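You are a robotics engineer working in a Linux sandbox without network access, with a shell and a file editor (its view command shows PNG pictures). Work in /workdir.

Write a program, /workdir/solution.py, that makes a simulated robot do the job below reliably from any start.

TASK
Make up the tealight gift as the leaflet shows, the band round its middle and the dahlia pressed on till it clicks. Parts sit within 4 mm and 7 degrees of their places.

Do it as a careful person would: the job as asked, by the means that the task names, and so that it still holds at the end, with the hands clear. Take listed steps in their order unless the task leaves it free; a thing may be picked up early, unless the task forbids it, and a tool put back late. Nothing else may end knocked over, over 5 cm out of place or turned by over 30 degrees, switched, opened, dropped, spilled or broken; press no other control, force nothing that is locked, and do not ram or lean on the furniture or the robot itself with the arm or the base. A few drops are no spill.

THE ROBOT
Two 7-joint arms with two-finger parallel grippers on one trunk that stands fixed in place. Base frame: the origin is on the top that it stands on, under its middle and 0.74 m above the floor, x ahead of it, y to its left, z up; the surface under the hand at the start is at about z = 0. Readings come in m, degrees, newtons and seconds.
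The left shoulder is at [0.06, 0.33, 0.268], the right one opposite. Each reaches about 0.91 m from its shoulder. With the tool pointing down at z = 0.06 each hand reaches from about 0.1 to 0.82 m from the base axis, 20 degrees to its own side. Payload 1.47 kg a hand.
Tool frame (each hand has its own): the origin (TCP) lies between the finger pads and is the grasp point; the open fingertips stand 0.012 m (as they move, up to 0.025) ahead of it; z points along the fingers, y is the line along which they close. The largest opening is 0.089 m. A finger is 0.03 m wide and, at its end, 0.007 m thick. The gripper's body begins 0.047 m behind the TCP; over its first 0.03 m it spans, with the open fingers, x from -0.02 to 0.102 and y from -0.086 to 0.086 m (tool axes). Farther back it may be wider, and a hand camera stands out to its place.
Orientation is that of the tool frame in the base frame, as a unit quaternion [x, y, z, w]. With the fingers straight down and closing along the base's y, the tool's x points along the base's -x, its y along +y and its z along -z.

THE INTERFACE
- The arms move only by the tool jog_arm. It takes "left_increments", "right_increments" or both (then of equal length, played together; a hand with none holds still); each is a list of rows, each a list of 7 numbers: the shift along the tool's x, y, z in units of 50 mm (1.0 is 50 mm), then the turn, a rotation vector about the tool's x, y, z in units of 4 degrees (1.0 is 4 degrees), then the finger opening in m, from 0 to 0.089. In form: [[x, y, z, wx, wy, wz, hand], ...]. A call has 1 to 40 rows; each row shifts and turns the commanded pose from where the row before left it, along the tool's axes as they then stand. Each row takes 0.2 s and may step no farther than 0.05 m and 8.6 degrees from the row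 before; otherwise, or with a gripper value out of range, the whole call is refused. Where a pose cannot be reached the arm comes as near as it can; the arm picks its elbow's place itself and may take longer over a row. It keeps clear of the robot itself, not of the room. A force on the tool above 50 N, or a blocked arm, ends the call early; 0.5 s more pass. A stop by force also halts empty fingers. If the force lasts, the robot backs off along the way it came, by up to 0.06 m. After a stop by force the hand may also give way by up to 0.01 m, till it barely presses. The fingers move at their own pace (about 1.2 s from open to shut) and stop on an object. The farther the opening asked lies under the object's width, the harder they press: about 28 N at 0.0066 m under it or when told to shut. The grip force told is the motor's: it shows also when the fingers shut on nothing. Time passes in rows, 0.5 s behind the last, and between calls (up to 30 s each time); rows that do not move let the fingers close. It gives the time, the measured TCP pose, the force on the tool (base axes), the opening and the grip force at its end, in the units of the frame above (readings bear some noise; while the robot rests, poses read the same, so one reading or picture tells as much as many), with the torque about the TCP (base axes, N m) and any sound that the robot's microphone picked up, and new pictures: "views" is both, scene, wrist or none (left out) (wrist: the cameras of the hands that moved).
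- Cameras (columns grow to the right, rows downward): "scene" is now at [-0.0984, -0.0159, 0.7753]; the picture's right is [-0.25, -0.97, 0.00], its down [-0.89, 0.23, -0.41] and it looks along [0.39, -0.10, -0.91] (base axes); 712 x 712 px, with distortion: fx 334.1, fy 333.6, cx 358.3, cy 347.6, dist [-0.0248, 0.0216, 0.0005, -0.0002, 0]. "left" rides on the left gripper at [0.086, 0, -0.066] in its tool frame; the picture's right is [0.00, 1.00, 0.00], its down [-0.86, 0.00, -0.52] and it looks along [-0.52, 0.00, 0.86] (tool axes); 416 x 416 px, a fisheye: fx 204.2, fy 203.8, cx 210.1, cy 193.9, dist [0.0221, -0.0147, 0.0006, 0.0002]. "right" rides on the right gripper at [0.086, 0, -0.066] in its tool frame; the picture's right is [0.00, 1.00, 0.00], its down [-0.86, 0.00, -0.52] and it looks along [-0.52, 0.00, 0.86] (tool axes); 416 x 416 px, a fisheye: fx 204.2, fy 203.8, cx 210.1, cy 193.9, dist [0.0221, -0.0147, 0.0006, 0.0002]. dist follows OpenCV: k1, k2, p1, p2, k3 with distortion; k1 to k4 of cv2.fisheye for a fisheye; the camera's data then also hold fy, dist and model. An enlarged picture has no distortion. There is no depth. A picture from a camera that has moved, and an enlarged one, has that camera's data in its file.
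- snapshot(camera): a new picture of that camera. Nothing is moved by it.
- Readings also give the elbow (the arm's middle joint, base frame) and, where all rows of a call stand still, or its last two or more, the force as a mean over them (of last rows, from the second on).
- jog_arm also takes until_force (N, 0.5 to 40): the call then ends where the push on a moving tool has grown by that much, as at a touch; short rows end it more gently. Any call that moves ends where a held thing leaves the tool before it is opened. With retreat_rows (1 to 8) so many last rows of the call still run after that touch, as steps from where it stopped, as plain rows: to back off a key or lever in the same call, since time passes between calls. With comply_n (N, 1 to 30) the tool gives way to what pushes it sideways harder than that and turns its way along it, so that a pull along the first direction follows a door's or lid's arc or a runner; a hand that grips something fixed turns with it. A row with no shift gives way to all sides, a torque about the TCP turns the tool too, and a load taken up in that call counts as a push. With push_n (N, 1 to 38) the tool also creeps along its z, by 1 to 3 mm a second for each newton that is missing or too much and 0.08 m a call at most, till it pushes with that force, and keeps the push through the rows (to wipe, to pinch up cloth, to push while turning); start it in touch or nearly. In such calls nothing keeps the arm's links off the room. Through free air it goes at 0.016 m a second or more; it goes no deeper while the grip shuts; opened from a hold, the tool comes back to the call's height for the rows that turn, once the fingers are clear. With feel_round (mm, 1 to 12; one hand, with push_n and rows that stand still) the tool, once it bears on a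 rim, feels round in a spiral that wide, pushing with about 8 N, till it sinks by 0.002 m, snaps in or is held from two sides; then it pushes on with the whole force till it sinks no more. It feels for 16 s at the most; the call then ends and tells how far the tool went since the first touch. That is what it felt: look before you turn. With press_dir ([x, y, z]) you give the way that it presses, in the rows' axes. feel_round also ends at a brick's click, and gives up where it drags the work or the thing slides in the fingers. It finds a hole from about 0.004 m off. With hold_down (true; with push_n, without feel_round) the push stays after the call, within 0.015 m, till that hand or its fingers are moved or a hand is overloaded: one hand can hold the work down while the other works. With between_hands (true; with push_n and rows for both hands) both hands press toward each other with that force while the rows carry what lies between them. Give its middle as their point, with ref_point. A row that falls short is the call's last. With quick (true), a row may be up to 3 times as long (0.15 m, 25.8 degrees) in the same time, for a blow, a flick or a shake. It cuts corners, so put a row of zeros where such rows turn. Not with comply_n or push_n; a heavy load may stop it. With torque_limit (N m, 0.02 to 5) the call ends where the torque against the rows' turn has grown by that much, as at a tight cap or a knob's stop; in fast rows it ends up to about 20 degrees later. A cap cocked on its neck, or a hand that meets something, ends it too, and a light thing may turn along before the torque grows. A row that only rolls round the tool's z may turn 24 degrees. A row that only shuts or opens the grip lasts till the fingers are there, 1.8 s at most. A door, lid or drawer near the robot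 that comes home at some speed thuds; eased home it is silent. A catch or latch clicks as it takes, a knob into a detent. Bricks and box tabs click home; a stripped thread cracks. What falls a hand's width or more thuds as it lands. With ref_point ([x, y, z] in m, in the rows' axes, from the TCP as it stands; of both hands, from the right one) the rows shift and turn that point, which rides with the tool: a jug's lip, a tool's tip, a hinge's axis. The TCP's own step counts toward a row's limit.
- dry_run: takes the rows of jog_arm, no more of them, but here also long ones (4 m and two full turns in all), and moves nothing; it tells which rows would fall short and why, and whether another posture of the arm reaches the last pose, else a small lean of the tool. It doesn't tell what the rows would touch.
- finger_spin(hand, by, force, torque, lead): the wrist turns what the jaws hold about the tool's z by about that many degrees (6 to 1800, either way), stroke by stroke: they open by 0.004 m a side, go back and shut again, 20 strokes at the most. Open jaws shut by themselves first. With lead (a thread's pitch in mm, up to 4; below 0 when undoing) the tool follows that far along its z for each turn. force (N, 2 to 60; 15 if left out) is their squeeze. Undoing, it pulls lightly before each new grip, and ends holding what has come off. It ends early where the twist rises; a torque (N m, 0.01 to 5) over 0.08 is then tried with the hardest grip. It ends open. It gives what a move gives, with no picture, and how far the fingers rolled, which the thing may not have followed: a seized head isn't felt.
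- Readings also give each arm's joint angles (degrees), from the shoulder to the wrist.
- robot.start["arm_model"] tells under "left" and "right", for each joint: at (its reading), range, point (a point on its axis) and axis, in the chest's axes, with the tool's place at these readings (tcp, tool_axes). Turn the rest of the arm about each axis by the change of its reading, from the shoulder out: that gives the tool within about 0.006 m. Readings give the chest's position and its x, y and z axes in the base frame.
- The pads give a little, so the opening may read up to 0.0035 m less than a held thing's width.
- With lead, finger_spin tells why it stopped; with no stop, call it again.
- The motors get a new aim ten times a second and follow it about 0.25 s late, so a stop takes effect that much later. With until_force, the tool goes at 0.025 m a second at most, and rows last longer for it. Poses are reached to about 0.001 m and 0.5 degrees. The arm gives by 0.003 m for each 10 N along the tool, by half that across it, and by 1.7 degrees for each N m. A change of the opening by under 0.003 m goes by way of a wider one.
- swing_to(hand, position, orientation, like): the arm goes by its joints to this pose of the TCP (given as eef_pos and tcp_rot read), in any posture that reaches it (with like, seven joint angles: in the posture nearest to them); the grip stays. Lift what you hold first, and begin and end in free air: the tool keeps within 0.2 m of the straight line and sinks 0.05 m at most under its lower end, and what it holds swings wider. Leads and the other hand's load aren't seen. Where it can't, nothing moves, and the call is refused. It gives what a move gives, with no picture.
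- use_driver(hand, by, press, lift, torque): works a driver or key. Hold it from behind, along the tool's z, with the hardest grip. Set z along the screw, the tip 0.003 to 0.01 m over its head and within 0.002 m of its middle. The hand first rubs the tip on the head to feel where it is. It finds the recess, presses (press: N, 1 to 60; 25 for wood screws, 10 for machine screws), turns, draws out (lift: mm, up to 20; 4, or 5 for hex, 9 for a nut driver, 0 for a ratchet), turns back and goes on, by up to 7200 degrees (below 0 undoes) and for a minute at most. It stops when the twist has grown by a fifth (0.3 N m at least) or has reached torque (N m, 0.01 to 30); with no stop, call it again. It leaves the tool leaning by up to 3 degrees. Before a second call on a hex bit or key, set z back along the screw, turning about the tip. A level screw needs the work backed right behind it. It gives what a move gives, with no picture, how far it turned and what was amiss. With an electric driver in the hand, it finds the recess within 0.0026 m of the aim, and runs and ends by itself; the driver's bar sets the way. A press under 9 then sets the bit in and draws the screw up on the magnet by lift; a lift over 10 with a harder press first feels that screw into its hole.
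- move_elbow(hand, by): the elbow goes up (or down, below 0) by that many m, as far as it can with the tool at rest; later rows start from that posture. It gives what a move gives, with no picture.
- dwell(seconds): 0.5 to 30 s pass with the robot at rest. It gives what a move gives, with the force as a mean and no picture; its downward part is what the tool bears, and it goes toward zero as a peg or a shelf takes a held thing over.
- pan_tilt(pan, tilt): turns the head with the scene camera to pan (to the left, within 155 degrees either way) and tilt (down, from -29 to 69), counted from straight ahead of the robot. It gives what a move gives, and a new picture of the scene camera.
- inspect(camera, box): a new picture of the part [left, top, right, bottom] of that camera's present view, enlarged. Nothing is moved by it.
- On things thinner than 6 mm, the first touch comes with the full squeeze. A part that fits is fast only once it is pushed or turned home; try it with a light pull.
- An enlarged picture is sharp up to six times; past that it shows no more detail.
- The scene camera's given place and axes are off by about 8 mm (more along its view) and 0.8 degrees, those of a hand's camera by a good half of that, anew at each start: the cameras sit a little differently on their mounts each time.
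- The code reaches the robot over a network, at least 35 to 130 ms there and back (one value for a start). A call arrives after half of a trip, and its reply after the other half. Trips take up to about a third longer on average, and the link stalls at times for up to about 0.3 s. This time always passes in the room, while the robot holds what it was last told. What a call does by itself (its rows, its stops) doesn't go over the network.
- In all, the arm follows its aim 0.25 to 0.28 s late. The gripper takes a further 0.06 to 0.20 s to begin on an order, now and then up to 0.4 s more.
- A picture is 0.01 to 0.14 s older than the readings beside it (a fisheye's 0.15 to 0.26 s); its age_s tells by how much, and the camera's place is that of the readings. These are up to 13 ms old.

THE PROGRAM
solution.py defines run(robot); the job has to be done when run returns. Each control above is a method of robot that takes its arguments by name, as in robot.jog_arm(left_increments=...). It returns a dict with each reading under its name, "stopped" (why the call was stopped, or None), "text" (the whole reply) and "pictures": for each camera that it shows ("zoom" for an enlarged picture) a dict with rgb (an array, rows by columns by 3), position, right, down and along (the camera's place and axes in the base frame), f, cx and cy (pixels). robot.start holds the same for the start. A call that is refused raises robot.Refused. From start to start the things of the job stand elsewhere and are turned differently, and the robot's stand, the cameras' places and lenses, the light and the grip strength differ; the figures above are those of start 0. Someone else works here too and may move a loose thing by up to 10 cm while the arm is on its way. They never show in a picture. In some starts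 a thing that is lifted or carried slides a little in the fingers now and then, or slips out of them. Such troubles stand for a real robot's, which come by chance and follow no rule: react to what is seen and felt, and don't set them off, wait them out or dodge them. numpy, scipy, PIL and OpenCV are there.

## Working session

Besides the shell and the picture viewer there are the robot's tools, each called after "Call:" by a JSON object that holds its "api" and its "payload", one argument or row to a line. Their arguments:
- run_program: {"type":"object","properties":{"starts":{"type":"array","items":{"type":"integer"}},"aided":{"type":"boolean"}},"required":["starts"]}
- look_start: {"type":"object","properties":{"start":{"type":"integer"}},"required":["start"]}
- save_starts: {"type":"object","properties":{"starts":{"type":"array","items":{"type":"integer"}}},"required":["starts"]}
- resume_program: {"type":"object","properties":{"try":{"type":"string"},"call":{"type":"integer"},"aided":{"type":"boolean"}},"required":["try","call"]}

Start 0 reads:
t: 0.0
left_eef_pos: [0.4467, 0.1215, 0.2551]
left_tcp_rot: [0.0, 1.0, 0.0, 0.0]
left_ft_force: [0.0, -0.2, -0.2]
left_ft_torque: [-0.01, 0.0, -0.01]
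left_finger_gap: 0.0886
left_gripper_force: 0.0
left_joint angles: [29.4, -6.7, -1.0, 119.8, -0.1, 66.9, -151.5]
left_elbow: [0.0751, 0.3226, 0.5682]
right_eef_pos: [0.4482, -0.2573, 0.2595]
right_tcp_rot: [0.0, 1.0, 0.0, 0.0]
right_ft_force: [-0.1, -0.4, -0.7]
right_ft_torque: [-0.01, 0.02, 0.0]
right_finger_gap: 0.0887
right_gripper_force: 0.1
right_joint angles: [77.0, -30.7, -55.7, 126.4, -26.1, 73.8, -146.9]
right_elbow: [0.0754, -0.4601, 0.5341]
chest position: [0.0, 0.0, 0.2681]
chest axes: [[1.0, 0.0004, 0.0], [-0.0004, 1.0, 0.0], [0.0, 0.0, 1.0]]
head pan, tilt: [-14.4, 66.1]
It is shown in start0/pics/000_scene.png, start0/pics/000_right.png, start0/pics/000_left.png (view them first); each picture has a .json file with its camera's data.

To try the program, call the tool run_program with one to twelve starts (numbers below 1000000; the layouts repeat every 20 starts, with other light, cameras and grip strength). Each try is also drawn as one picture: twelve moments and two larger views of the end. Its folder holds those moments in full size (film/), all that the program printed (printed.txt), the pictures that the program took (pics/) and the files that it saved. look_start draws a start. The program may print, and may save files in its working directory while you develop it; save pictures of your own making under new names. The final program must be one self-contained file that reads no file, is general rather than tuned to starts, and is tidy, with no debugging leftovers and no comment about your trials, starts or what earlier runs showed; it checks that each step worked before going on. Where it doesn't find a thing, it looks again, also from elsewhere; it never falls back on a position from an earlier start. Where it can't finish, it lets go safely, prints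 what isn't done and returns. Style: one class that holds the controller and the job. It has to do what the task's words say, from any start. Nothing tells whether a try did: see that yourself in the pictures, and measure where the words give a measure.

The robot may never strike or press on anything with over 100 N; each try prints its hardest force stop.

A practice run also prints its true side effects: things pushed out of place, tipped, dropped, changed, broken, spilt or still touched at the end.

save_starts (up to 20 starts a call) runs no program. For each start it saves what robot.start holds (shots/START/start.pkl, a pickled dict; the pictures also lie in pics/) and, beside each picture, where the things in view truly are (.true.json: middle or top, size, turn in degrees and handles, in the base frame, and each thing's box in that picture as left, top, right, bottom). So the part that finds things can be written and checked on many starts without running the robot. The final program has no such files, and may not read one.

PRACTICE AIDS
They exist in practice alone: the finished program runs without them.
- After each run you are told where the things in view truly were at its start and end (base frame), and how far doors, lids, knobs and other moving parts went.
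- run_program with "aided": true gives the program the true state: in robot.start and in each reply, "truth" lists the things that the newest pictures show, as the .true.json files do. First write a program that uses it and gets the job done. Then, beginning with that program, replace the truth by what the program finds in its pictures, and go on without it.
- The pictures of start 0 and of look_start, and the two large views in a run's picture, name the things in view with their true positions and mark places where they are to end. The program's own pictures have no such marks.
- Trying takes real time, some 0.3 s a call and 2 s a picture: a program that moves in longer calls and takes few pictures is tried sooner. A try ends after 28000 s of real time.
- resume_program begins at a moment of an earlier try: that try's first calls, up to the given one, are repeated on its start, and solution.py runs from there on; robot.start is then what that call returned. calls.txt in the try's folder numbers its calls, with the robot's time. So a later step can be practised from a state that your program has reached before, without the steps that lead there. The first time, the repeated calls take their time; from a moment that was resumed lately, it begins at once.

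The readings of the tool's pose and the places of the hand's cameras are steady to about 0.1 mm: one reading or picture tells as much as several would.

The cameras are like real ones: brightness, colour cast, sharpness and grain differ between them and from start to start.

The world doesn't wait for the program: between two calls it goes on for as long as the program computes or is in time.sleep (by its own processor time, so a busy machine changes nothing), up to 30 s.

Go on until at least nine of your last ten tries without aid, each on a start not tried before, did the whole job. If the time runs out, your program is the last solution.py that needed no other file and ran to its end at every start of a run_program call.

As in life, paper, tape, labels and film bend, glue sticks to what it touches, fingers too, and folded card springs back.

```bash
cd /workdir; ls -laR . | head -50; cat start0/pics/*.json
```

```text
.:
total 16
drwxr-xr-x  4 agent agent 4096 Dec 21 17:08 .
drwxr-xr-x 22 root  root  4096 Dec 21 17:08 ..
drwxr-xr-x  2 agent agent 4096 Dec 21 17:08 pics
drwxr-xr-x  3 agent agent 4096 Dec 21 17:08 start0

./pics:
total 8
drwxr-xr-x 2 agent agent 4096 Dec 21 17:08 .
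drwxr-xr-x 4 agent agent 4096 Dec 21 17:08 ..

./start0:
total 12
drwxr-xr-x 3 agent agent 4096 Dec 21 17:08 .
drwxr-xr-x 4 agent agent 4096 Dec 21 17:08 ..
drwxr-xr-x 2 agent agent 4096 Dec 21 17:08 pics

./start0/pics:
total 1032
drwxr-xr-x 2 agent agent   4096 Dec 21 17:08 .
drwxr-xr-x 3 agent agent   4096 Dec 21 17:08 ..
-rw-r--r-- 1 agent agent    270 Jan  1  1970 000_left.json
-rw-r--r-- 1 agent agent 216077 Jan  1  1970 000_left.png
-rw-r--r-- 1 agent agent    272 Jan  1  1970 000_right.json
-rw-r--r-- 1 agent agent 231196 Jan  1  1970 000_right.png
-rw-r--r-- 1 agent agent    279 Jan  1  1970 000_scene.json
-rw-r--r-- 1 agent agent 582070 Jan  1  1970 000_scene.png
{"position": [0.3605, 0.1217, 0.3211], "right": [-0.0011, 1.0, 0.0006], "down": [0.8558, 0.0006, 0.5173], "along": [0.5173, 0.001, -0.8558], "f": 204.2, "cx": 210.1, "cy": 193.9, "fy": 203.8, "dist": [0.0221, -0.0147, 0.0006, 0.0002], "model": "fisheye", "age_s": 0.204}{"position": [0.3624, -0.2571, 0.3262], "right": [-0.0009, 1.0, 0.0003], "down": [0.8558, 0.0006, 0.5174], "along": [0.5174, 0.0008, -0.8558], "f": 204.2, "cx": 210.1, "cy": 193.9, "fy": 203.8, "dist": [0.0221, -0.0147, 0.0006, 0.0002], "model": "fisheye", "age_s": 0.227}{"position": [-0.0984, -0.0159, 0.7753], "right": [-0.2491, -0.9685, 0.0], "down": [-0.8852, 0.2277, -0.4056], "along": [0.3928, -0.101, -0.9141], "f": 334.1, "cx": 358.3, "cy": 347.6, "fy": 333.6, "dist": [-0.0248, 0.0216, 0.0005, -0.0002, 0], "model": "radial", "age_s": 0.048}
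```

View /workdir/start0/pics/000_scene.png

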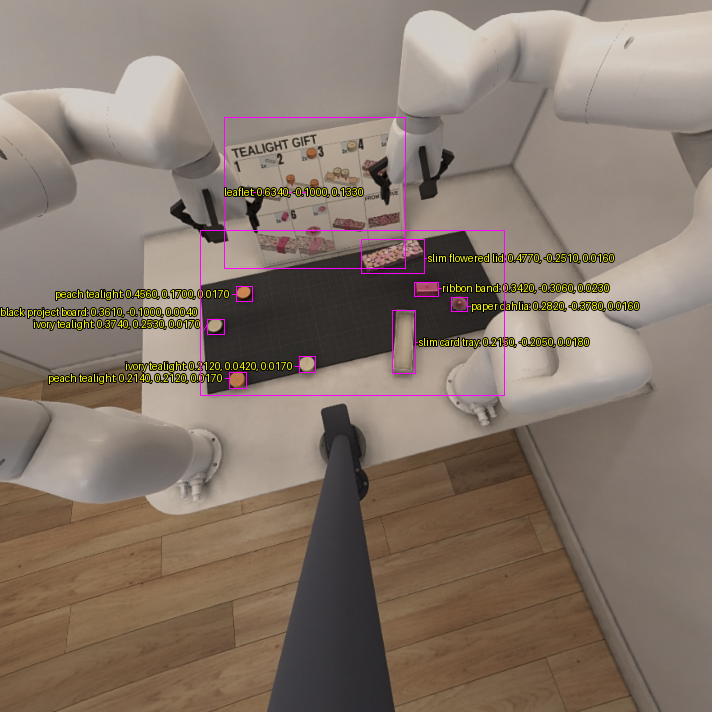

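View /workdir/start0/pics/000_right.png

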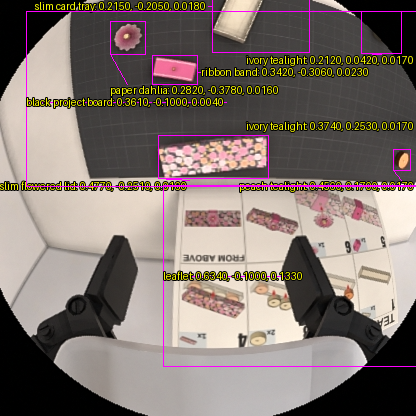

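View /workdir/start0/pics/000_left.png

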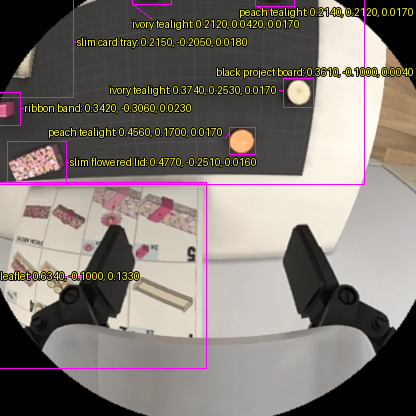

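Call:
{"api": "save_starts", "payload": {
  "starts": [0,1,2,3,4,5,6,7,8,9,10,11,12,13,14,15,16,17,18,19]
}}

```text
shots/0: start.pkl, pics/000_scene.true.json, pics/000_right.true.json, pics/000_left.true.json
shots/1: start.pkl, pics/000_scene.true.json, pics/000_right.true.json, pics/000_left.true.json
shots/2: start.pkl, pics/000_scene.true.json, pics/000_right.true.json, pics/000_left.true.json
shots/3: start.pkl, pics/000_scene.true.json, pics/000_right.true.json, pics/000_left.true.json
shots/4: start.pkl, pics/000_scene.true.json, pics/000_right.true.json, pics/000_left.true.json
shots/5: start.pkl, pics/000_scene.true.json, pics/000_right.true.json, pics/000_left.true.json
shots/6: start.pkl, pics/000_scene.true.json, pics/000_right.true.json, pics/000_left.true.json
shots/7: start.pkl, pics/000_scene.true.json, pics/000_right.true.json, pics/000_left.true.json
shots/8: start.pkl, pics/000_scene.true.json, pics/000_right.true.json, pics/000_left.true.json
shots/9: start.pkl, pics/000_scene.true.json, pics/000_right.true.json, pics/000_left.true.json
shots/10: start.pkl, pics/000_scene.true.json, pics/000_right.true.json, pics/000_left.true.json
shots/11: start.pkl, pics/000_scene.true.json, pics/000_right.true.json, pics/000_left.true.json
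shots/12: start.pkl, pics/000_scene.true.json, pics/000_right.true.json, pics/000_left.true.json
shots/13: start.pkl, pics/000_scene.true.json, pics/000_right.true.json, pics/000_left.true.json
shots/14: start.pkl, pics/000_scene.true.json, pics/000_right.true.json, pics/000_left.true.json
shots/15: start.pkl, pics/000_scene.true.json, pics/000_right.true.json, pics/000_left.true.json
shots/16: start.pkl, pics/000_scene.true.json, pics/000_right.true.json, pics/000_left.true.json
shots/17: start.pkl, pics/000_scene.true.json, pics/000_right.true.json, pics/000_left.true.json
shots/18: start.pkl, pics/000_scene.true.json, pics/000_right.true.json, pics/000_left.true.json
shots/19: start.pkl, pics/000_scene.true.json, pics/000_right.true.json, pics/000_left.true.json
```

```bash
cd /workdir; cat > solution.py <<'E'
import pickle, numpy as np
from PIL import Image
def run(robot):
    s=robot.start
    print({k:(v if k not in('pictures',) else list(v)) for k,v in s.items()})
    for i,b in enumerate([[220,110,410,300],[225,140,315,230],[310,125,405,220],[240,190,335,285],[320,180,410,270],[350,225,490,385]]):
        r=robot.inspect(camera='scene',box=b)
        print(r['text'])
        print({k:v for k,v in r['pictures']['zoom'].items() if k!='rgb'}, r['pictures']['zoom']['rgb'].shape)
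    for b in [[100,10,220,130],[150,110,280,200],[160,180,416,370]]:
        r=robot.inspect(camera='right',box=b)
        print(r['text'])
E
nproc; free -g; python -c "import cv2,scipy,numpy;print(cv2.__version__,scipy.__version__,numpy.__version__)"; pip list 2>/dev/null
```

```text
2
               total        used        free      shared  buff/cache   available
Mem:               3           0           3           0           0           3
Swap:              0           0           0
4.12.0 1.16.1 2.3.5
```

Call:
{"api": "run_program", "payload": {
  "starts": [0],
  "aided": true
}}

```text
start 0: the program ran to its end; ended at 2 s after 9 calls; force stops 0; side effects: none; picture: runs/002_start0/film.png
truly, at the start (base frame, m): slim card tray middle [0.215, -0.205, 0.018], turned -20.0 degrees; peach tealight middle [0.214, 0.212, 0.017], turned 100.0 degrees; ivory tealight middle [0.374, 0.253, 0.017], turned 179.0 degrees; ivory tealight middle [0.212, 0.042, 0.017], turned -32.0 degrees; peach tealight middle [0.456, 0.17, 0.017], turned 54.0 degrees; slim flowered lid middle [0.477, -0.251, 0.016], turned 97.0 degrees; ribbon band middle [0.342, -0.306, 0.023], turned 168.0 degrees; paper dahlia middle [0.282, -0.378, 0.016], turned 177.0 degrees; leaflet middle [0.634, -0.1, 0.133], turned -90.0 degrees; black project board middle [0.361, -0.1, 0.004], turned -90.0 degrees
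truly, at the end (base frame, m): slim card tray middle [0.215, -0.205, 0.018], turned -20.0 degrees; peach tealight middle [0.214, 0.212, 0.017], turned 100.0 degrees; ivory tealight middle [0.374, 0.253, 0.017], turned 179.0 degrees; ivory tealight middle [0.212, 0.042, 0.017], turned -32.0 degrees; peach tealight middle [0.456, 0.17, 0.017], turned 54.0 degrees; slim flowered lid middle [0.477, -0.251, 0.016], turned 97.0 degrees; ribbon band middle [0.342, -0.306, 0.023], turned 168.0 degrees; paper dahlia middle [0.282, -0.378, 0.016], turned 177.0 degrees; leaflet middle [0.634, -0.1, 0.133], turned -90.0 degrees; black project board middle [0.361, -0.1, 0.004], turned -90.0 degrees
.0], [-95.0, 178.0], [-175.0, 175.0]], 'point': [[0.06, -0.33, 0.0], [0.06, -0.33, 0.0], [0.0263, -0.4757, 0.252], [0.0743, -0.4607, 0.2671], [0.3846, -0.2989, 0.2383], [0.3846, -0.2989, 0.2383], [0.4482, -0.2573, 0.1413]], 'axis': [[0.0, 0.0, 1.0], [-0.9742, 0.2256, 0.0], [-0.1151, -0.4972, 0.86], [-0.3882, 0.8194, 0.4218], [0.8042, 0.5247, -0.2793], [-0.5465, 0.8375, 0.0], [0.0, 0.0, -1.0]], 'slides': [False, False, False, False, False, False, False], 'tcp': [0.4482, -0.2573, -0.0085], 'tool_axes': [[-1.0, -0.0003, 0.0], [-0.0003, 1.0, 0.0], [0.0, 0.0, -1.0]]}}}
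3.70 times; it has an f, cx and cy of its own
{'position': array([-0.0984, -0.0158,  0.7753]), 'right': array([-0.2495, -0.9684,  0.    ]), 'down': array([-0.8851,  0.2281, -0.4056]), 'along': array([ 0.3928, -0.1012, -0.9141]), 'f': 1237.6, 'cx': 517.3, 'cy': 888.8, 'age_s': 0.034} (712, 712, 3)
7.79 times; it has an f, cx and cy of its own
{'position': array([-0.0984, -0.0158,  0.7753]), 'right': array([-0.2495, -0.9684,  0.    ]), 'down': array([-0.8851,  0.2281, -0.4056]), 'along': array([ 0.3928, -0.1012, -0.9141]), 'f': 2604.1, 'cx': 1048.6, 'cy': 1633.5, 'age_s': 0.03} (712, 712, 3)
7.38 times; it has an f, cx and cy of its own
{'position': array([-0.0984, -0.0158,  0.7753]), 'right': array([-0.2495, -0.9684,  0.    ]), 'down': array([-0.8851,  0.2281, -0.4056]), 'along': array([ 0.3928, -0.1012, -0.9141]), 'f': 2465.6, 'cx': 361.7, 'cy': 1658.3, 'age_s': 0.046} (712, 712, 3)
7.41 times; it has an f, cx and cy of its own
{'position': array([-0.0984, -0.0158,  0.7753]), 'right': array([-0.2495, -0.9684,  0.    ]), 'down': array([-0.8851,  0.2281, -0.4056]), 'along': array([ 0.3928, -0.1012, -0.9141]), 'f': 2474.1, 'cx': 883.2, 'cy': 1176.9, 'age_s': 0.033} (712, 712, 3)
7.82 times; it has an f, cx and cy of its own
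{'position': array([-0.0984, -0.0158,  0.7753]), 'right': array([-0.2495, -0.9684,  0.    ]), 'down': array([-0.8851,  0.2281, -0.4056]), 'along': array([ 0.3928, -0.1012, -0.9141]), 'f': 2613.6, 'cx': 302.8, 'cy': 1320.9, 'age_s': 0.049} (712, 712, 3)
4.42 times; it has an f, cx and cy of its own
{'position': array([-0.0984, -0.0158,  0.7753]), 'right': array([-0.2495, -0.9684,  0.    ]), 'down': array([-0.8851,  0.228 , -0.4056]), 'along': array([ 0.3928, -0.1012, -0.9141]), 'f': 1476.6, 'cx': 81.4, 'cy': 545.8, 'age_s': 0.035} (712, 712, 3)
1.77 times; it has an f, cx and cy of its own
2.92 times; it has an f, cx and cy of its own
0.82 times; it has an f, cx and cy of its own
```

```bash
cd /workdir; ls -R runs | head -60; cat runs/002_start0/printed.txt | head -c 9000; echo; cat shots/0/pics/000_scene.true.json
```

```text
runs:
002_start0

runs/002_start0:
calls.txt
film
film.png
pics
printed.txt
solution.py

runs/002_start0/film:
00_0s.png
01_0s.png
02_0s.png
03_0s.png
04_0s.png
05_0s.png
06_2s.png
07_2s.png
08_2s.png
09_2s.png
10_2s.png
11_2s.png

runs/002_start0/pics:
000_left.json
000_left.png
000_right.json
000_right.png
000_scene.json
000_scene.png
001_zoom.json
001_zoom.png
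002_zoom.json
002_zoom.png
003_zoom.json
003_zoom.png
004_zoom.json
004_zoom.png
005_zoom.json
005_zoom.png
006_zoom.json
006_zoom.png
007_zoom.json
007_zoom.png
008_zoom.json
008_zoom.png
009_zoom.json
009_zoom.png
{'stopped': None, 'text': 't: 0.0\nleft_eef_pos: [0.4467, 0.1215, 0.2551]\nleft_tcp_rot: [0.0, 1.0, 0.0, 0.0]\nleft_ft_force: [0.0, -0.2, -0.2]\nleft_ft_torque: [-0.01, 0.0, -0.01]\nleft_finger_gap: 0.0886\nleft_gripper_force: 0.0\nleft_joint angles: [29.4, -6.7, -1.0, 119.8, -0.1, 66.9, -151.5]\nleft_elbow: [0.0751, 0.3226, 0.5682]\nright_eef_pos: [0.4482, -0.2573, 0.2595]\nright_tcp_rot: [0.0, 1.0, 0.0, 0.0]\nright_ft_force: [-0.1, -0.4, -0.7]\nright_ft_torque: [-0.01, 0.02, 0.0]\nright_finger_gap: 0.0887\nright_gripper_force: 0.1\nright_joint angles: [77.0, -30.7, -55.7, 126.4, -26.1, 73.8, -146.9]\nright_elbow: [0.0754, -0.4601, 0.5341]\nchest position: [0.0, 0.0, 0.2681]\nchest axes: [[1.0, 0.0004, 0.0], [-0.0004, 1.0, 0.0], [0.0, 0.0, 1.0]]\nhead pan, tilt: [-14.4, 66.1]', 't': 0.0, 'left_eef_pos': [0.4467, 0.1215, 0.2551], 'left_tcp_rot': [0.0, 1.0, 0.0, 0.0], 'left_ft_force': [0.0, -0.2, -0.2], 'left_ft_torque': [-0.01, 0.0, -0.01], 'left_finger_gap': 0.0886, 'left_gripper_force': 0.0, 'left_joint angles': [29.4, -6.7, -1.0, 119.8, -0.1, 66.9, -151.5], 'left_elbow': [0.0751, 0.3226, 0.5682], 'right_eef_pos': [0.4482, -0.2573, 0.2595], 'right_tcp_rot': [0.0, 1.0, 0.0, 0.0], 'right_ft_force': [-0.1, -0.4, -0.7], 'right_ft_torque': [-0.01, 0.02, 0.0], 'right_finger_gap': 0.0887, 'right_gripper_force': 0.1, 'right_joint angles': [77.0, -30.7, -55.7, 126.4, -26.1, 73.8, -146.9], 'right_elbow': [0.0754, -0.4601, 0.5341], 'chest position': [0.0, 0.0, 0.2681], 'chest axes': [[1.0, 0.0004, 0.0], [-0.0004, 1.0, 0.0], [0.0, 0.0, 1.0]], 'head pan, tilt': [-14.4,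 66.1], 'truth': [{'name': 'slim card tray', 'centre': [0.215, -0.205, 0.018], 'size': [0.164, 0.046, 0.02], 'yaw': -20.0, 'tilt': 0, 'foot_top_z': [0.008, 0.028]}, {'name': 'peach tealight', 'centre': [0.214, 0.212, 0.017], 'size': [0.038, 0.038, 0.017], 'yaw': 100.0, 'tilt': 0, 'foot_top_z': [0.008, 0.025]}, {'name': 'ivory tealight', 'centre': [0.374, 0.253, 0.017], 'size': [0.038, 0.038, 0.017], 'yaw': 179.0, 'tilt': 0, 'foot_top_z': [0.008, 0.025]}, {'name': 'ivory tealight', 'centre': [0.212, 0.042, 0.017], 'size': [0.038, 0.038, 0.017], 'yaw': -32.0, 'tilt': 0, 'foot_top_z': [0.008, 0.025]}, {'name': 'peach tealight', 'centre': [0.456, 0.17, 0.017], 'size': [0.038, 0.038, 0.017], 'yaw': 54.0, 'tilt': 0, 'foot_top_z': [0.008, 0.025]}, {'name': 'slim flowered lid', 'centre': [0.477, -0.251, 0.016], 'size': [0.168, 0.05, 0.017], 'yaw': 97.0, 'tilt': 0, 'foot_top_z': [0.008, 0.025]}, {'name': 'ribbon band', 'centre': [0.342, -0.306, 0.023], 'size': [0.026, 0.055, 0.03], 'yaw': 168.0, 'tilt': 0, 'foot_top_z': [0.008, 0.038]}, {'name': 'paper dahlia', 'centre': [0.282, -0.378, 0.016], 'size': [0.041, 0.041, 0.016], 'yaw': 177.0, 'tilt': 0, 'foot_top_z': [0.008, 0.024]}, {'name': 'leaflet', 'centre': [0.634, -0.1, 0.133], 'size': [0.42, 0.193, 0.265], 'yaw': -90.0, 'tilt': 0, 'foot_top_z': [0.0, 0.265]}, {'name': 'black project board', 'centre': [0.361, -0.1, 0.004], 'size': [0.78, 0.32, 0.008], 'yaw': -90.0, 'tilt': 0, 'foot_top_z': [0.0, 0.008]}], 'pictures': ['scene', 'right', 'left'], 'arm_model': {'left': {'at': [29.41, -6.71, -1.01, 119.81, -0.13, 66.9, -151.52], 'range': [[-175.0, 175.0], [-116.0, 118.0], [-175.0, 175.0], [-3.0, 181.0], [-175.0, 175.0], [-95.0, 178.0], [-175.0, 175.0]], 'point': [[0.06, 0.33, 0.0], [0.06, 0.33, 0.0], [0.0302, 0.3468, 0.291], [0.076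, 0.322, 0.2972], [0.3798, 0.1575, 0.234], [0.3798, 0.1575, 0.234], [0.4466, 0.1213, 0.137]], 'axis': [[0.0, 0.0, -1.0], [0.4911, 0.8711, 0.0], [0.1018, -0.0574, -0.9932], [0.4758, 0.8795, -0.0021], [-0.8086, 0.4384, 0.3924], [0.4766, 0.8791, 0.0], [0.0, -0.0001, 1.0]], 'slides': [False, False, False, False, False, False, False], 'tcp': [0.4466, 0.1213, -0.0128], 'tool_axes': [[-1.0, -0.0004, 0.0], [-0.0004, 1.0, 0.0001], [0.0, 0.0001, -1.0]]}, 'right': {'at': [76.96, -30.69, -55.73, 126.42, -26.06, 73.78, -146.89], 'range': [[-175.0, 175.0], [-116.0, 118.0], [-175.0, 175.0], [-3.0, 181.0], [-175.0, 175.0], [-95.0, 178.0], [-175.0, 175.0]], 'point': [[0.06, -0.33, 0.0], [0.06, -0.33, 0.0], [0.0263, -0.4757, 0.252], [0.0743, -0.4607, 0.2671], [0.3846, -0.2989, 0.2383], [0.3846, -0.2989, 0.2383], [0.4482, -0.2573, 0.1413]], 'axis': [[0.0, 0.0, 1.0], [-0.9742, 0.2256, 0.0], [-0.1151, -0.4972, 0.86], [-0.3882, 0.8194, 0.4218], [0.8042, 0.5247, -0.2793], [-0.5465, 0.8375, 0.0], [0.0, 0.0, -1.0]], 'slides': [False, False, False, False, False, False, False], 'tcp': [0.4482, -0.2573, -0.0085], 'tool_axes': [[-1.0, -0.0003, 0.0], [-0.0003, 1.0, 0.0], [0.0, 0.0, -1.0]]}}}
3.70 times; it has an f, cx and cy of its own
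{'position': array([-0.0984, -0.0158,  0.7753]), 'right': array([-0.2495, -0.9684,  0.    ]), 'down': array([-0.8851,  0.2281, -0.4056]), 'along': array([ 0.3928, -0.1012, -0.9141]), 'f': 1237.6, 'cx': 517.3, 'cy': 888.8, 'age_s': 0.034} (712, 712, 3)
7.79 times; it has an f, cx and cy of its own
{'position': array([-0.0984, -0.0158,  0.7753]), 'right': array([-0.2495, -0.9684,  0.    ]), 'down': array([-0.8851,  0.2281, -0.4056]), 'along': array([ 0.3928, -0.1012, -0.9141]), 'f': 2604.1, 'cx': 1048.6, 'cy': 1633.5, 'age_s': 0.03} (712, 712, 3)
7.38 times; it has an f, cx and cy of its own
{'position': array([-0.0984, -0.0158,  0.7753]), 'right': array([-0.2495, -0.9684,  0.    ]), 'down': array([-0.8851,  0.2281, -0.4056]), 'along': array([ 0.3928, -0.1012, -0.9141]), 'f': 2465.6, 'cx': 361.7, 'cy': 1658.3, 'age_s': 0.046} (712, 712, 3)
7.41 times; it has an f, cx and cy of its own
{'position': array([-0.0984, -0.0158,  0.7753]), 'right': array([-0.2495, -0.9684,  0.    ]), 'down': array([-0.8851,  0.2281, -0.4056]), 'along': array([ 0.3928, -0.1012, -0.9141]), 'f': 2474.1, 'cx': 883.2, 'cy': 1176.9, 'age_s': 0.033} (712, 712, 3)
7.82 times; it has an f, cx and cy of its own
{'position': array([-0.0984, -0.0158,  0.7753]), 'right': array([-0.2495, -0.9684,  0.    ]), 'down': array([-0.8851,  0.2281, -0.4056]), 'along': array([ 0.3928, -0.1012, -0.9141]), 'f': 2613.6, 'cx': 302.8, 'cy': 1320.9, 'age_s': 0.049} (712, 712, 3)
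4.42 times; it has an f, cx and cy of its own
{'position': array([-0.0984, -0.0158,  0.7753]), 'right': array([-0.2495, -0.9684,  0.    ]), 'down': array([-0.8851,  0.228 , -0.4056]), 'along': array([ 0.3928, -0.1012, -0.9141]), 'f': 1476.6, 'cx': 81.4, 'cy': 545.8, 'age_s': 0.035} (712, 712, 3)
1.77 times; it has an f, cx and cy of its own
2.92 times; it has an f, cx and cy of its own
0.82 times; it has an f, cx and cy of its own

{"time_s": 0.0, "things": [{"name": "slim card tray", "centre": [0.215, -0.205, 0.018], "size": [0.164, 0.046, 0.02], "yaw": -20.0, "tilt": 0, "foot_top_z": [0.008, 0.028], "box": [392, 310, 415, 373]}, {"name": "peach tealight", "centre": [0.214, 0.212, 0.017], "size": [0.038, 0.038, 0.017], "yaw": 100.0, "tilt": 0, "foot_top_z": [0.008, 0.025], "box": [229, 372, 246, 388]}, {"name": "ivory tealight", "centre": [0.374, 0.253, 0.017], "size": [0.038, 0.038, 0.017], "yaw": 179.0, "tilt": 0, "foot_top_z": [0.008, 0.025], "box": [207, 319, 224, 334]}, {"name": "ivory tealight", "centre": [0.212, 0.042, 0.017], "size": [0.038, 0.038, 0.017], "yaw": -32.0, "tilt": 0, "foot_top_z": [0.008, 0.025], "box": [299, 356, 315, 372]}, {"name": "peach tealight", "centre": [0.456, 0.17, 0.017], "size": [0.038, 0.038, 0.017], "yaw": 54.0, "tilt": 0, "foot_top_z": [0.008, 0.025], "box": [236, 286, 252, 301]}, {"name": "slim flowered lid", "centre": [0.477, -0.251, 0.016], "size": [0.168, 0.05, 0.017], "yaw": 97.0, "tilt": 0, "foot_top_z": [0.008, 0.025], "box": [361, 239, 424, 273]}, {"name": "ribbon band", "centre": [0.342, -0.306, 0.023], "size": [0.026, 0.055, 0.03], "yaw": 168.0, "tilt": 0, "foot_top_z": [0.008, 0.038], "box": [414, 282, 438, 296]}, {"name": "paper dahlia", "centre": [0.282, -0.378, 0.016], "size": [0.041, 0.041, 0.016], "yaw": 177.0, "tilt":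 0, "foot_top_z": [0.008, 0.024], "box": [451, 297, 467, 311]}, {"name": "leaflet", "centre": [0.634, -0.1, 0.133], "size": [0.42, 0.193, 0.265], "yaw": -90.0, "tilt": 0, "foot_top_z": [0.0, 0.265], "box": [224, 117, 405, 268]}, {"name": "black project board", "centre": [0.361, -0.1, 0.004], "size": [0.78, 0.32, 0.008], "yaw": -90.0, "tilt": 0, "foot_top_z": [0.0, 0.008], "box": [200, 230, 504, 395]}]}
```

View /workdir/runs/002_start0/pics/001_zoom.png

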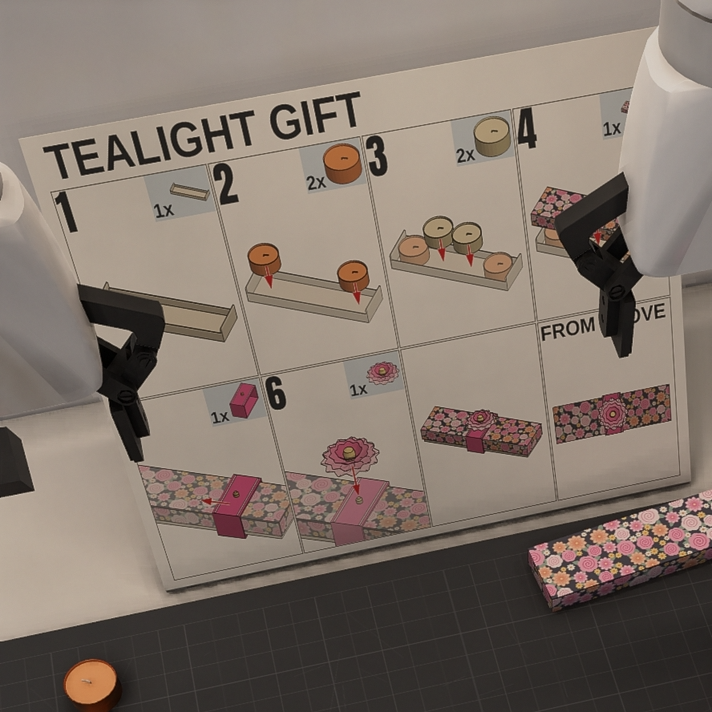

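View /workdir/runs/002_start0/pics/006_zoom.png

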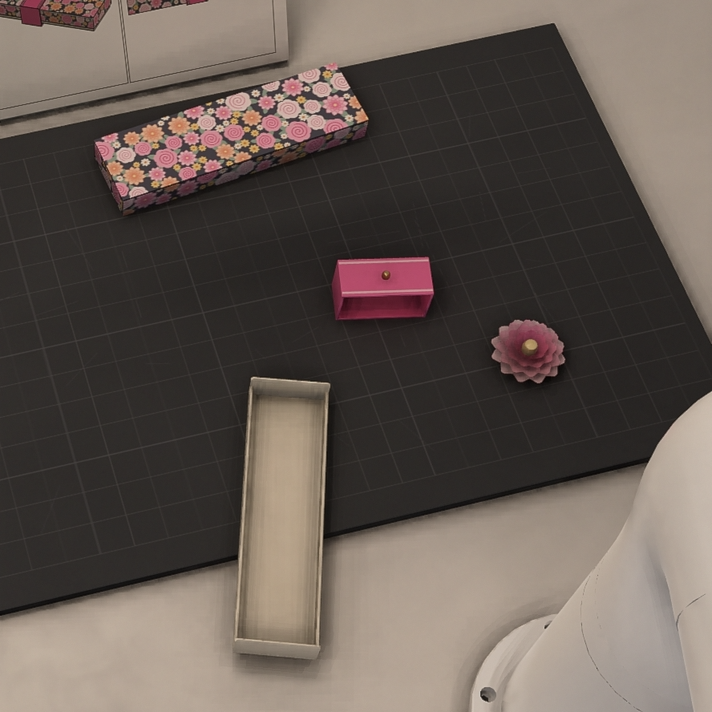

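View /workdir/runs/002_start0/film.png

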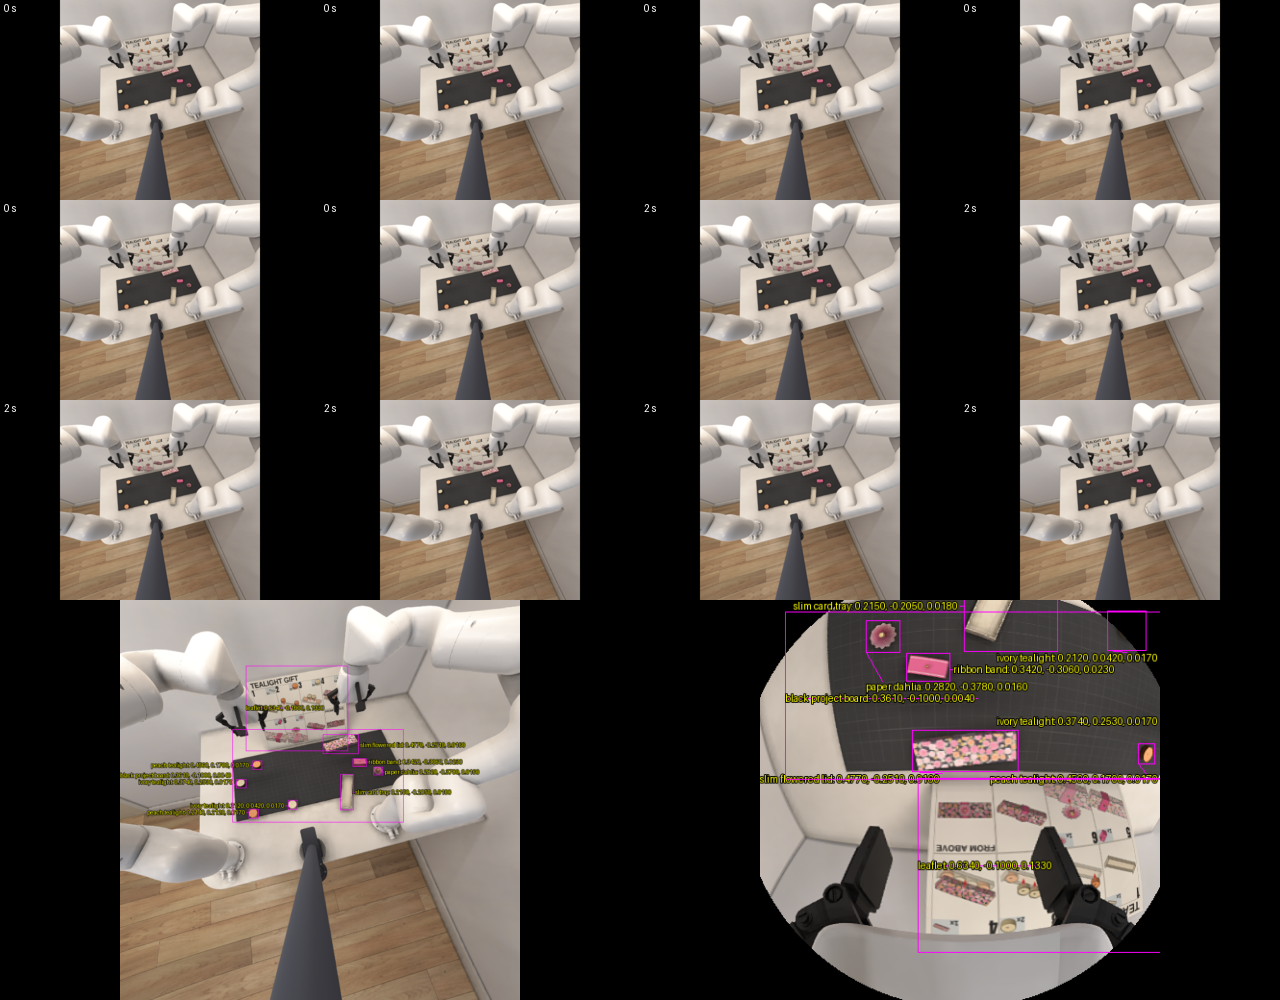

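View /workdir/runs/002_start0/pics/007_zoom.png

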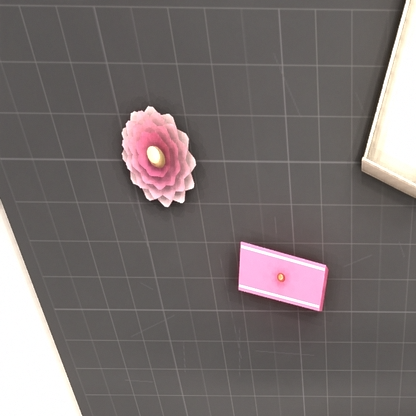

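```bash
cd /workdir; cat > /tmp/a.py <<'E'
import json,pickle,numpy as np
from PIL import Image
ims=[]
for s in range(20):
    st=pickle.load(open(f'shots/{s}/start.pkl','rb'))
    t=json.load(open(f'shots/{s}/pics/000_scene.true.json'))['things']
    print(s,st['left_eef_pos'],st['right_eef_pos'],st['head pan, tilt'],st['chest position'],st['pictures']['scene']['position'])
    print('   ','; '.join(f"{x['name'].split()[-2][:2]}{x['name'].split()[-1][:4]} {x['centre'][0]:.3f},{x['centre'][1]:.3f},{x['centre'][2]:.3f} {x['yaw']:.0f}" for x in t))
    if s in(0,1,2,3): print([(x['name'],x['size']) for x in t])
    ims.append(st['pictures']['scene']['rgb'][80:440,130:560])
for k in range(2):
    rows=[np.hstack(ims[k*10+i*3:k*10+i*3+3]) for i in range(3)]
    Image.fromarray(np.vstack(rows)).save(f'/tmp/m{k}.png')
E
python /tmp/a.py
```

```text
0 [0.4467, 0.1215, 0.2551] [0.4482, -0.2573, 0.2595] [-14.4, 66.1] [0.0, 0.0, 0.2681] [-0.0984 -0.0159  0.7753]Traceback (most recent call last):
  File "/tmp/a.py", line 8, in <module>
    print('   ','; '.join(f"{x['name'].split()[-2][:2]}{x['name'].split()[-1][:4]} {x['centre'][0]:.3f},{x['centre'][1]:.3f},{x['centre'][2]:.3f} {x['yaw']:.0f}" for x in t))
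                ~~~~~~~~~^^^^^^^^^^^^^^^^^^^^^^^^^^^^^^^^^^^^^^^^^^^^^^^^^^^^^^^^^^^^^^^^^^^^^^^^^^^^^^^^^^^^^^^^^^^^^^^^^^^^^^^^^^^^^^^^^^^^^^^^^^^^^^^^^^^^^^^^^^^^^^^^^^^^
  File "/tmp/a.py", line 8, in <genexpr>
    print('   ','; '.join(f"{x['name'].split()[-2][:2]}{x['name'].split()[-1][:4]} {x['centre'][0]:.3f},{x['centre'][1]:.3f},{x['centre'][2]:.3f} {x['yaw']:.0f}" for x in t))
                             ~~~~~~~~~~~~~~~~~^^^^
IndexError: list index out of range
```

View /tmp/m0.png

```text
The path /tmp/m0.png does not exist. Please provide a valid path.
```

View /tmp/m1.png

```text
The path /tmp/m1.png does not exist. Please provide a valid path.
```

```bash
cd /workdir; sed -i "s/{x\['name'\].split()\[-2\]\[:2\]}{x\['name'\].split()\[-1\]\[:4\]}/{x['name'][:1]}{x['name'].split()[-1][:4]}/" /tmp/a.py; python /tmp/a.py
```

```text
0 [0.4467, 0.1215, 0.2551] [0.4482, -0.2573, 0.2595] [-14.4, 66.1] [0.0, 0.0, 0.2681] [-0.0984 -0.0159  0.7753]
    stray 0.215,-0.205,0.018 -20; pteal 0.214,0.212,0.017 100; iteal 0.374,0.253,0.017 179; iteal 0.212,0.042,0.017 -32; pteal 0.456,0.170,0.017 54; slid 0.477,-0.251,0.016 97; rband 0.342,-0.306,0.023 168; pdahl 0.282,-0.378,0.016 177; lleaf 0.634,-0.100,0.133 -90; bboar 0.361,-0.100,0.004 -90
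[('slim card tray', [0.164, 0.046, 0.02]), ('peach tealight', [0.038, 0.038, 0.017]), ('ivory tealight', [0.038, 0.038, 0.017]), ('ivory tealight', [0.038, 0.038, 0.017]), ('peach tealight', [0.038, 0.038, 0.017]), ('slim flowered lid', [0.168, 0.05, 0.017]), ('ribbon band', [0.026, 0.055, 0.03]), ('paper dahlia', [0.041, 0.041, 0.016]), ('leaflet', [0.42, 0.193, 0.265]), ('black project board', [0.78, 0.32, 0.008])]
1 [0.377, 0.1066, 0.3385] [0.4241, -0.3048, 0.2524] [1.0, 62.2] [-0.0, -0.0001, 0.268] [-0.091   0.0012  0.7798]
    stray 0.210,-0.175,0.018 102; pteal 0.313,-0.233,0.017 -46; iteal 0.415,0.143,0.017 -4; iteal 0.362,0.226,0.017 55; pteal 0.419,0.078,0.017 -97; slid 0.431,-0.046,0.016 -44; rband 0.311,-0.164,0.023 121; pdahl 0.392,-0.293,0.016 -180; bboar 0.346,-0.133,0.004 -91; lleaf 0.633,-0.121,0.133 -91
[('slim card tray', [0.164, 0.046, 0.02]), ('peach tealight', [0.038, 0.038, 0.017]), ('ivory tealight', [0.038, 0.038, 0.017]), ('ivory tealight', [0.038, 0.038, 0.017]), ('peach tealight', [0.038, 0.038, 0.017]), ('slim flowered lid', [0.168, 0.05, 0.017]), ('ribbon band', [0.026, 0.055, 0.03]), ('paper dahlia', [0.041, 0.041, 0.016]), ('black project board', [0.78, 0.32, 0.008]), ('leaflet', [0.42, 0.193, 0.265])]
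2 [0.4192, 0.1962, 0.283] [0.4267, -0.1791, 0.3104] [-20.8, 55.9] [-0.0001, 0.0001, 0.2681] [-0.0879 -0.0275  0.7879]
    stray 0.193,-0.016,0.018 -59; pteal 0.454,0.141,0.017 72; iteal 0.458,0.065,0.017 171; iteal 0.399,-0.154,0.017 165; pteal 0.244,0.169,0.017 -100; slid 0.420,-0.332,0.016 -46; rband 0.303,-0.225,0.023 -147; pdahl 0.224,-0.272,0.016 132; lleaf 0.634,-0.100,0.133 -90; bboar 0.355,-0.086,0.004 -90
[('slim card tray', [0.164, 0.046, 0.02]), ('peach tealight', [0.038, 0.038, 0.017]), ('ivory tealight', [0.038, 0.038, 0.017]), ('ivory tealight', [0.038, 0.038, 0.017]), ('peach tealight', [0.038, 0.038, 0.017]), ('slim flowered lid', [0.168, 0.05, 0.017]), ('ribbon band', [0.026, 0.055, 0.03]), ('paper dahlia', [0.041, 0.041, 0.016]), ('leaflet', [0.42, 0.193, 0.265]), ('black project board', [0.78, 0.32, 0.008])]
3 [0.4424, 0.1357, 0.2706] [0.3974, -0.2367, 0.3252] [-5.1, 56.4] [-0.0001, -0.0001, 0.268] [-0.0839 -0.0068  0.7871]
    stray 0.190,-0.157,0.018 6; pteal 0.435,-0.138,0.017 -99; iteal 0.277,0.253,0.017 -29; iteal 0.320,-0.196,0.017 94; pteal 0.202,0.031,0.017 -78; slid 0.412,-0.010,0.016 95; rband 0.325,-0.112,0.023 -163; pdahl 0.270,-0.331,0.016 -127; lleaf 0.585,-0.087,0.133 -91; bboar 0.304,-0.064,0.004 -89
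[('slim card tray', [0.164, 0.046, 0.02]), ('peach tealight', [0.038, 0.038, 0.017]), ('ivory tealight', [0.038, 0.038, 0.017]), ('ivory tealight', [0.038, 0.038, 0.017]), ('peach tealight', [0.038, 0.038, 0.017]), ('slim flowered lid', [0.168, 0.05, 0.017]), ('ribbon band', [0.026, 0.055, 0.03]), ('paper dahlia', [0.041, 0.041, 0.016]), ('leaflet', [0.42, 0.193, 0.265]), ('black project board', [0.78, 0.32, 0.008])]
4 [0.4575, 0.0693, 0.2642] [0.4518, -0.2852, 0.2513] [2.5, 58.7] [0.0002, -0.0001, 0.268] [-0.0865  0.0032  0.7842]
    stray 0.301,-0.118,0.018 -61; pteal 0.259,0.256,0.017 45; iteal 0.196,-0.008,0.015 38; iteal 0.214,0.122,0.017 17; pteal 0.385,0.190,0.017 145; slid 0.351,0.049,0.016 36; rband 0.492,-0.221,0.023 45; pdahl 0.190,-0.201,0.011 122; lleaf 0.634,-0.100,0.133 -90; bboar 0.361,-0.100,0.004 -90
5 [0.4008, 0.4881, 0.3446] [0.454, 0.09, 0.2504] [4.3, 61.4] [0.0001, 0.0001, 0.268] [-0.0901  0.0052  0.7808]
    stray 0.192,0.189,0.018 -93; pteal 0.197,0.006,0.017 107; iteal 0.309,0.350,0.017 14; iteal 0.322,-0.078,0.017 65; pteal 0.307,0.192,0.017 -8; slid 0.429,0.114,0.016 128; rband 0.468,-0.057,0.023 -85; pdahl 0.221,-0.204,0.016 21; lleaf 0.632,0.059,0.133 -90; bboar 0.346,0.064,0.004 -89
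6 [0.412, 0.2111, 0.264] [0.3465, -0.1825, 0.3514] [-3.2, 60.7] [0.0001, -0.0002, 0.2678] [-0.0892 -0.004   0.7816]
    stray 0.461,-0.197,0.018 -67; pteal 0.250,0.095,0.017 -134; iteal 0.205,0.208,0.017 20; iteal 0.418,0.241,0.017 125; pteal 0.271,0.180,0.017 -56; slid 0.400,0.028,0.016 -79; rband 0.244,0.000,0.023 138; pdahl 0.325,-0.258,0.016 123; bboar 0.353,0.011,0.004 -89; lleaf 0.634,0.000,0.133 -90
7 [0.4832, 0.0977, 0.3294] [0.4139, -0.2069, 0.2906] [-5.9, 60.1] [-0.0001, -0.0001, 0.2681] [-0.0886 -0.0074  0.7823]
    stray 0.462,-0.113,0.018 86; pteal 0.220,-0.044,0.017 -120; iteal 0.202,0.215,0.017 -11; iteal 0.428,0.241,0.017 -103; pteal 0.284,0.069,0.017 161; slid 0.438,0.075,0.016 70; rband 0.375,-0.289,0.023 22; pdahl 0.350,-0.139,0.016 -84; lleaf 0.634,-0.100,0.133 -90; bboar 0.342,-0.067,0.004 -93
8 [0.3802, 0.2642, 0.3283] [0.4349, -0.1584, 0.2478] [14.5, 53.1] [0.0, 0.0001, 0.268] [-0.0823  0.0201  0.7917]
    stray 0.406,-0.077,0.018 95; pteal 0.218,0.142,0.017 82; iteal 0.206,0.338,0.017 6; iteal 0.198,0.051,0.016 94; pteal 0.195,0.268,0.015 -156; slid 0.431,0.279,0.016 89; rband 0.446,-0.222,0.023 102; pdahl 0.266,-0.085,0.016 -110; lleaf 0.634,0.050,0.133 -90; bboar 0.361,0.050,0.004 -90
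9 [0.4052, 0.2238, 0.2623] [0.3738, -0.1165, 0.3294] [-1.1, 62.6] [-0.0001, 0.0, 0.2681] [-0.0915 -0.0013  0.7793]
    stray 0.426,0.051,0.018 13; pteal 0.367,0.171,0.017 -58; iteal 0.439,0.133,0.017 56; iteal 0.440,0.241,0.017 25; pteal 0.419,-0.048,0.017 -28; slid 0.191,-0.139,0.016 -117; rband 0.461,-0.131,0.023 178; pdahl 0.302,-0.188,0.016 102; bboar 0.359,-0.031,0.004 -90; lleaf 0.634,0.000,0.133 -90
10 [0.4125, 0.2102, 0.3199] [0.3848, -0.0727, 0.339] [-1.6, 55.3] [0.0, -0.0001, 0.2679] [-0.0823 -0.0023  0.7886]
    stray 0.449,0.066,0.018 -91; pteal 0.293,0.244,0.017 -79; iteal 0.142,0.161,0.014 -171; iteal 0.205,0.055,0.017 -2; pteal 0.379,0.102,0.017 -32; slid 0.219,-0.189,0.016 -176; rband 0.434,-0.168,0.023 -71; pdahl 0.228,-0.331,0.016 125; lleaf 0.584,-0.050,0.133 -90; bboar 0.311,-0.050,0.004 -90
11 [0.3574, 0.369, 0.3385] [0.4629, 0.0011, 0.3508] [6.4, 66.5] [-0.0001, 0.0002, 0.2677] [-0.0973  0.007   0.7748]
    stray 0.204,0.055,0.018 89; pteal 0.361,0.138,0.017 -81; iteal 0.372,0.202,0.017 -116; iteal 0.319,0.300,0.017 133; pteal 0.196,0.307,0.017 101; slid 0.117,0.020,0.014 101; rband 0.236,-0.192,0.023 99; pdahl 0.400,-0.169,0.016 -42; lleaf 0.584,-0.063,0.133 -91; bboar 0.291,-0.034,0.004 -91
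12 [0.3835, 0.0791, 0.3333] [0.3978, -0.2366, 0.2899] [-9.4, 68.8] [-0.0002, -0.0001, 0.268] [-0.1011 -0.0098  0.7724]
    stray 0.212,-0.148,0.018 16; pteal 0.208,0.059,0.017 105; iteal 0.446,0.062,0.017 -93; iteal 0.308,-0.019,0.017 -22; pteal 0.293,0.044,0.017 85; slid 0.452,-0.353,0.016 89; rband 0.223,-0.046,0.023 -26; pdahl 0.359,-0.197,0.016 -83; bboar 0.350,-0.101,0.004 -89; lleaf 0.634,-0.100,0.133 -90
13 [0.3842, 0.3303, 0.2999] [0.3891, -0.0451, 0.3141] [2.3, 60.8] [-0.0002, 0.0, 0.2682] [-0.0892  0.0028  0.7814]
    stray 0.291,0.148,0.018 143; pteal 0.357,-0.144,0.017 -2; iteal 0.357,0.295,0.017 107; iteal 0.436,-0.056,0.017 81; pteal 0.463,0.197,0.017 -68; slid 0.197,-0.142,0.016 92; rband 0.423,-0.304,0.023 -145; pdahl 0.392,-0.213,0.016 -105; bboar 0.359,-0.028,0.004 -90; lleaf 0.634,-0.050,0.133 -90
14 [0.3725, 0.121, 0.3229] [0.3939, -0.2428, 0.3412] [-7.8, 59.8] [0.0002, 0.0001, 0.2681] [-0.0886 -0.0098  0.7827]
    stray 0.307,-0.173,0.018 -114; pteal 0.345,0.051,0.017 -85; iteal 0.368,0.263,0.017 33; iteal 0.233,-0.027,0.017 172; pteal 0.318,0.199,0.017 -157; slid 0.438,-0.123,0.016 -94; rband 0.438,-0.347,0.023 94; pdahl 0.311,-0.352,0.016 120; lleaf 0.624,-0.114,0.133 -88; bboar 0.346,-0.078,0.004 -90
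15 [0.4585, 0.0636, 0.2765] [0.4562, -0.3683, 0.267] [4.1, 63.6] [0.0001, 0.0001, 0.268] [-0.0931  0.0048  0.778 ]
    stray 0.229,-0.258,0.018 -51; pteal 0.340,0.067,0.017 139; iteal 0.367,0.173,0.017 -38; iteal 0.288,0.354,0.017 -126; pteal 0.203,0.138,0.017 -180; slid 0.379,-0.043,0.016 12; rband 0.212,-0.058,0.023 29; pdahl 0.387,-0.315,0.016 -38; lleaf 0.634,0.000,0.133 -90; bboar 0.361,0.000,0.004 -90
16 [0.4627, -0.0041, 0.2981] [0.4377, -0.49, 0.3396] [-11.9, 63.6] [0.0, 0.0, 0.2679] [-0.0944 -0.0139  0.7781]
    stray 0.371,-0.272,0.018 -88; pteal 0.424,0.100,0.017 3; iteal 0.151,0.190,0.017 101; iteal 0.340,0.112,0.017 3; pteal 0.218,0.205,0.017 162; slid 0.298,0.000,0.016 -130; rband 0.264,-0.347,0.023 91; pdahl 0.145,-0.131,0.016 162; lleaf 0.576,-0.080,0.133 -90; bboar 0.296,-0.063,0.004 -89
17 [0.4372, 0.1516, 0.2992] [0.3933, -0.2437, 0.3308] [4.2, 62.0] [0.0, -0.0001, 0.268] [-0.0909  0.005   0.7801]
    stray 0.240,-0.198,0.018 -113; pteal 0.385,0.340,0.017 167; iteal 0.207,-0.020,0.017 -22; iteal 0.318,0.085,0.017 113; pteal 0.473,0.135,0.017 -52; slid 0.452,-0.031,0.016 127; rband 0.168,0.089,0.013 165; pdahl 0.351,-0.217,0.016 16; lleaf 0.634,0.000,0.133 -90; bboar 0.361,0.000,0.004 -90
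18 [0.3902, 0.0324, 0.2811] [0.4213, -0.3283, 0.2627] [-11.1, 54.9] [-0.0002, 0.0, 0.2682] [-0.0832 -0.0151  0.7892]
    stray 0.193,-0.281,0.018 101; pteal 0.193,0.090,0.017 -40; iteal 0.237,0.249,0.017 -37; iteal 0.433,0.098,0.017 -150; pteal 0.441,0.193,0.017 -12; slid 0.219,-0.059,0.016 -87; rband 0.272,-0.297,0.023 -153; pdahl 0.399,-0.058,0.016 104; bboar 0.347,-0.050,0.004 -90; lleaf 0.634,-0.100,0.133 -90
19 [0.4285, 0.1751, 0.2618] [0.4405, -0.2244, 0.3189] [3.2, 63.3] [-0.0001, 0.0001, 0.2681] [-0.0926  0.0038  0.7785]
    stray 0.225,-0.036,0.018 111; pteal 0.404,0.141,0.017 80; iteal 0.171,0.288,0.017 153; iteal 0.385,0.076,0.017 -146; pteal 0.317,-0.077,0.017 -166; slid 0.406,-0.078,0.016 100; rband 0.315,-0.200,0.023 -18; pdahl 0.191,-0.186,0.016 18; lleaf 0.584,-0.050,0.133 -90; bboar 0.306,-0.049,0.004 -90
```

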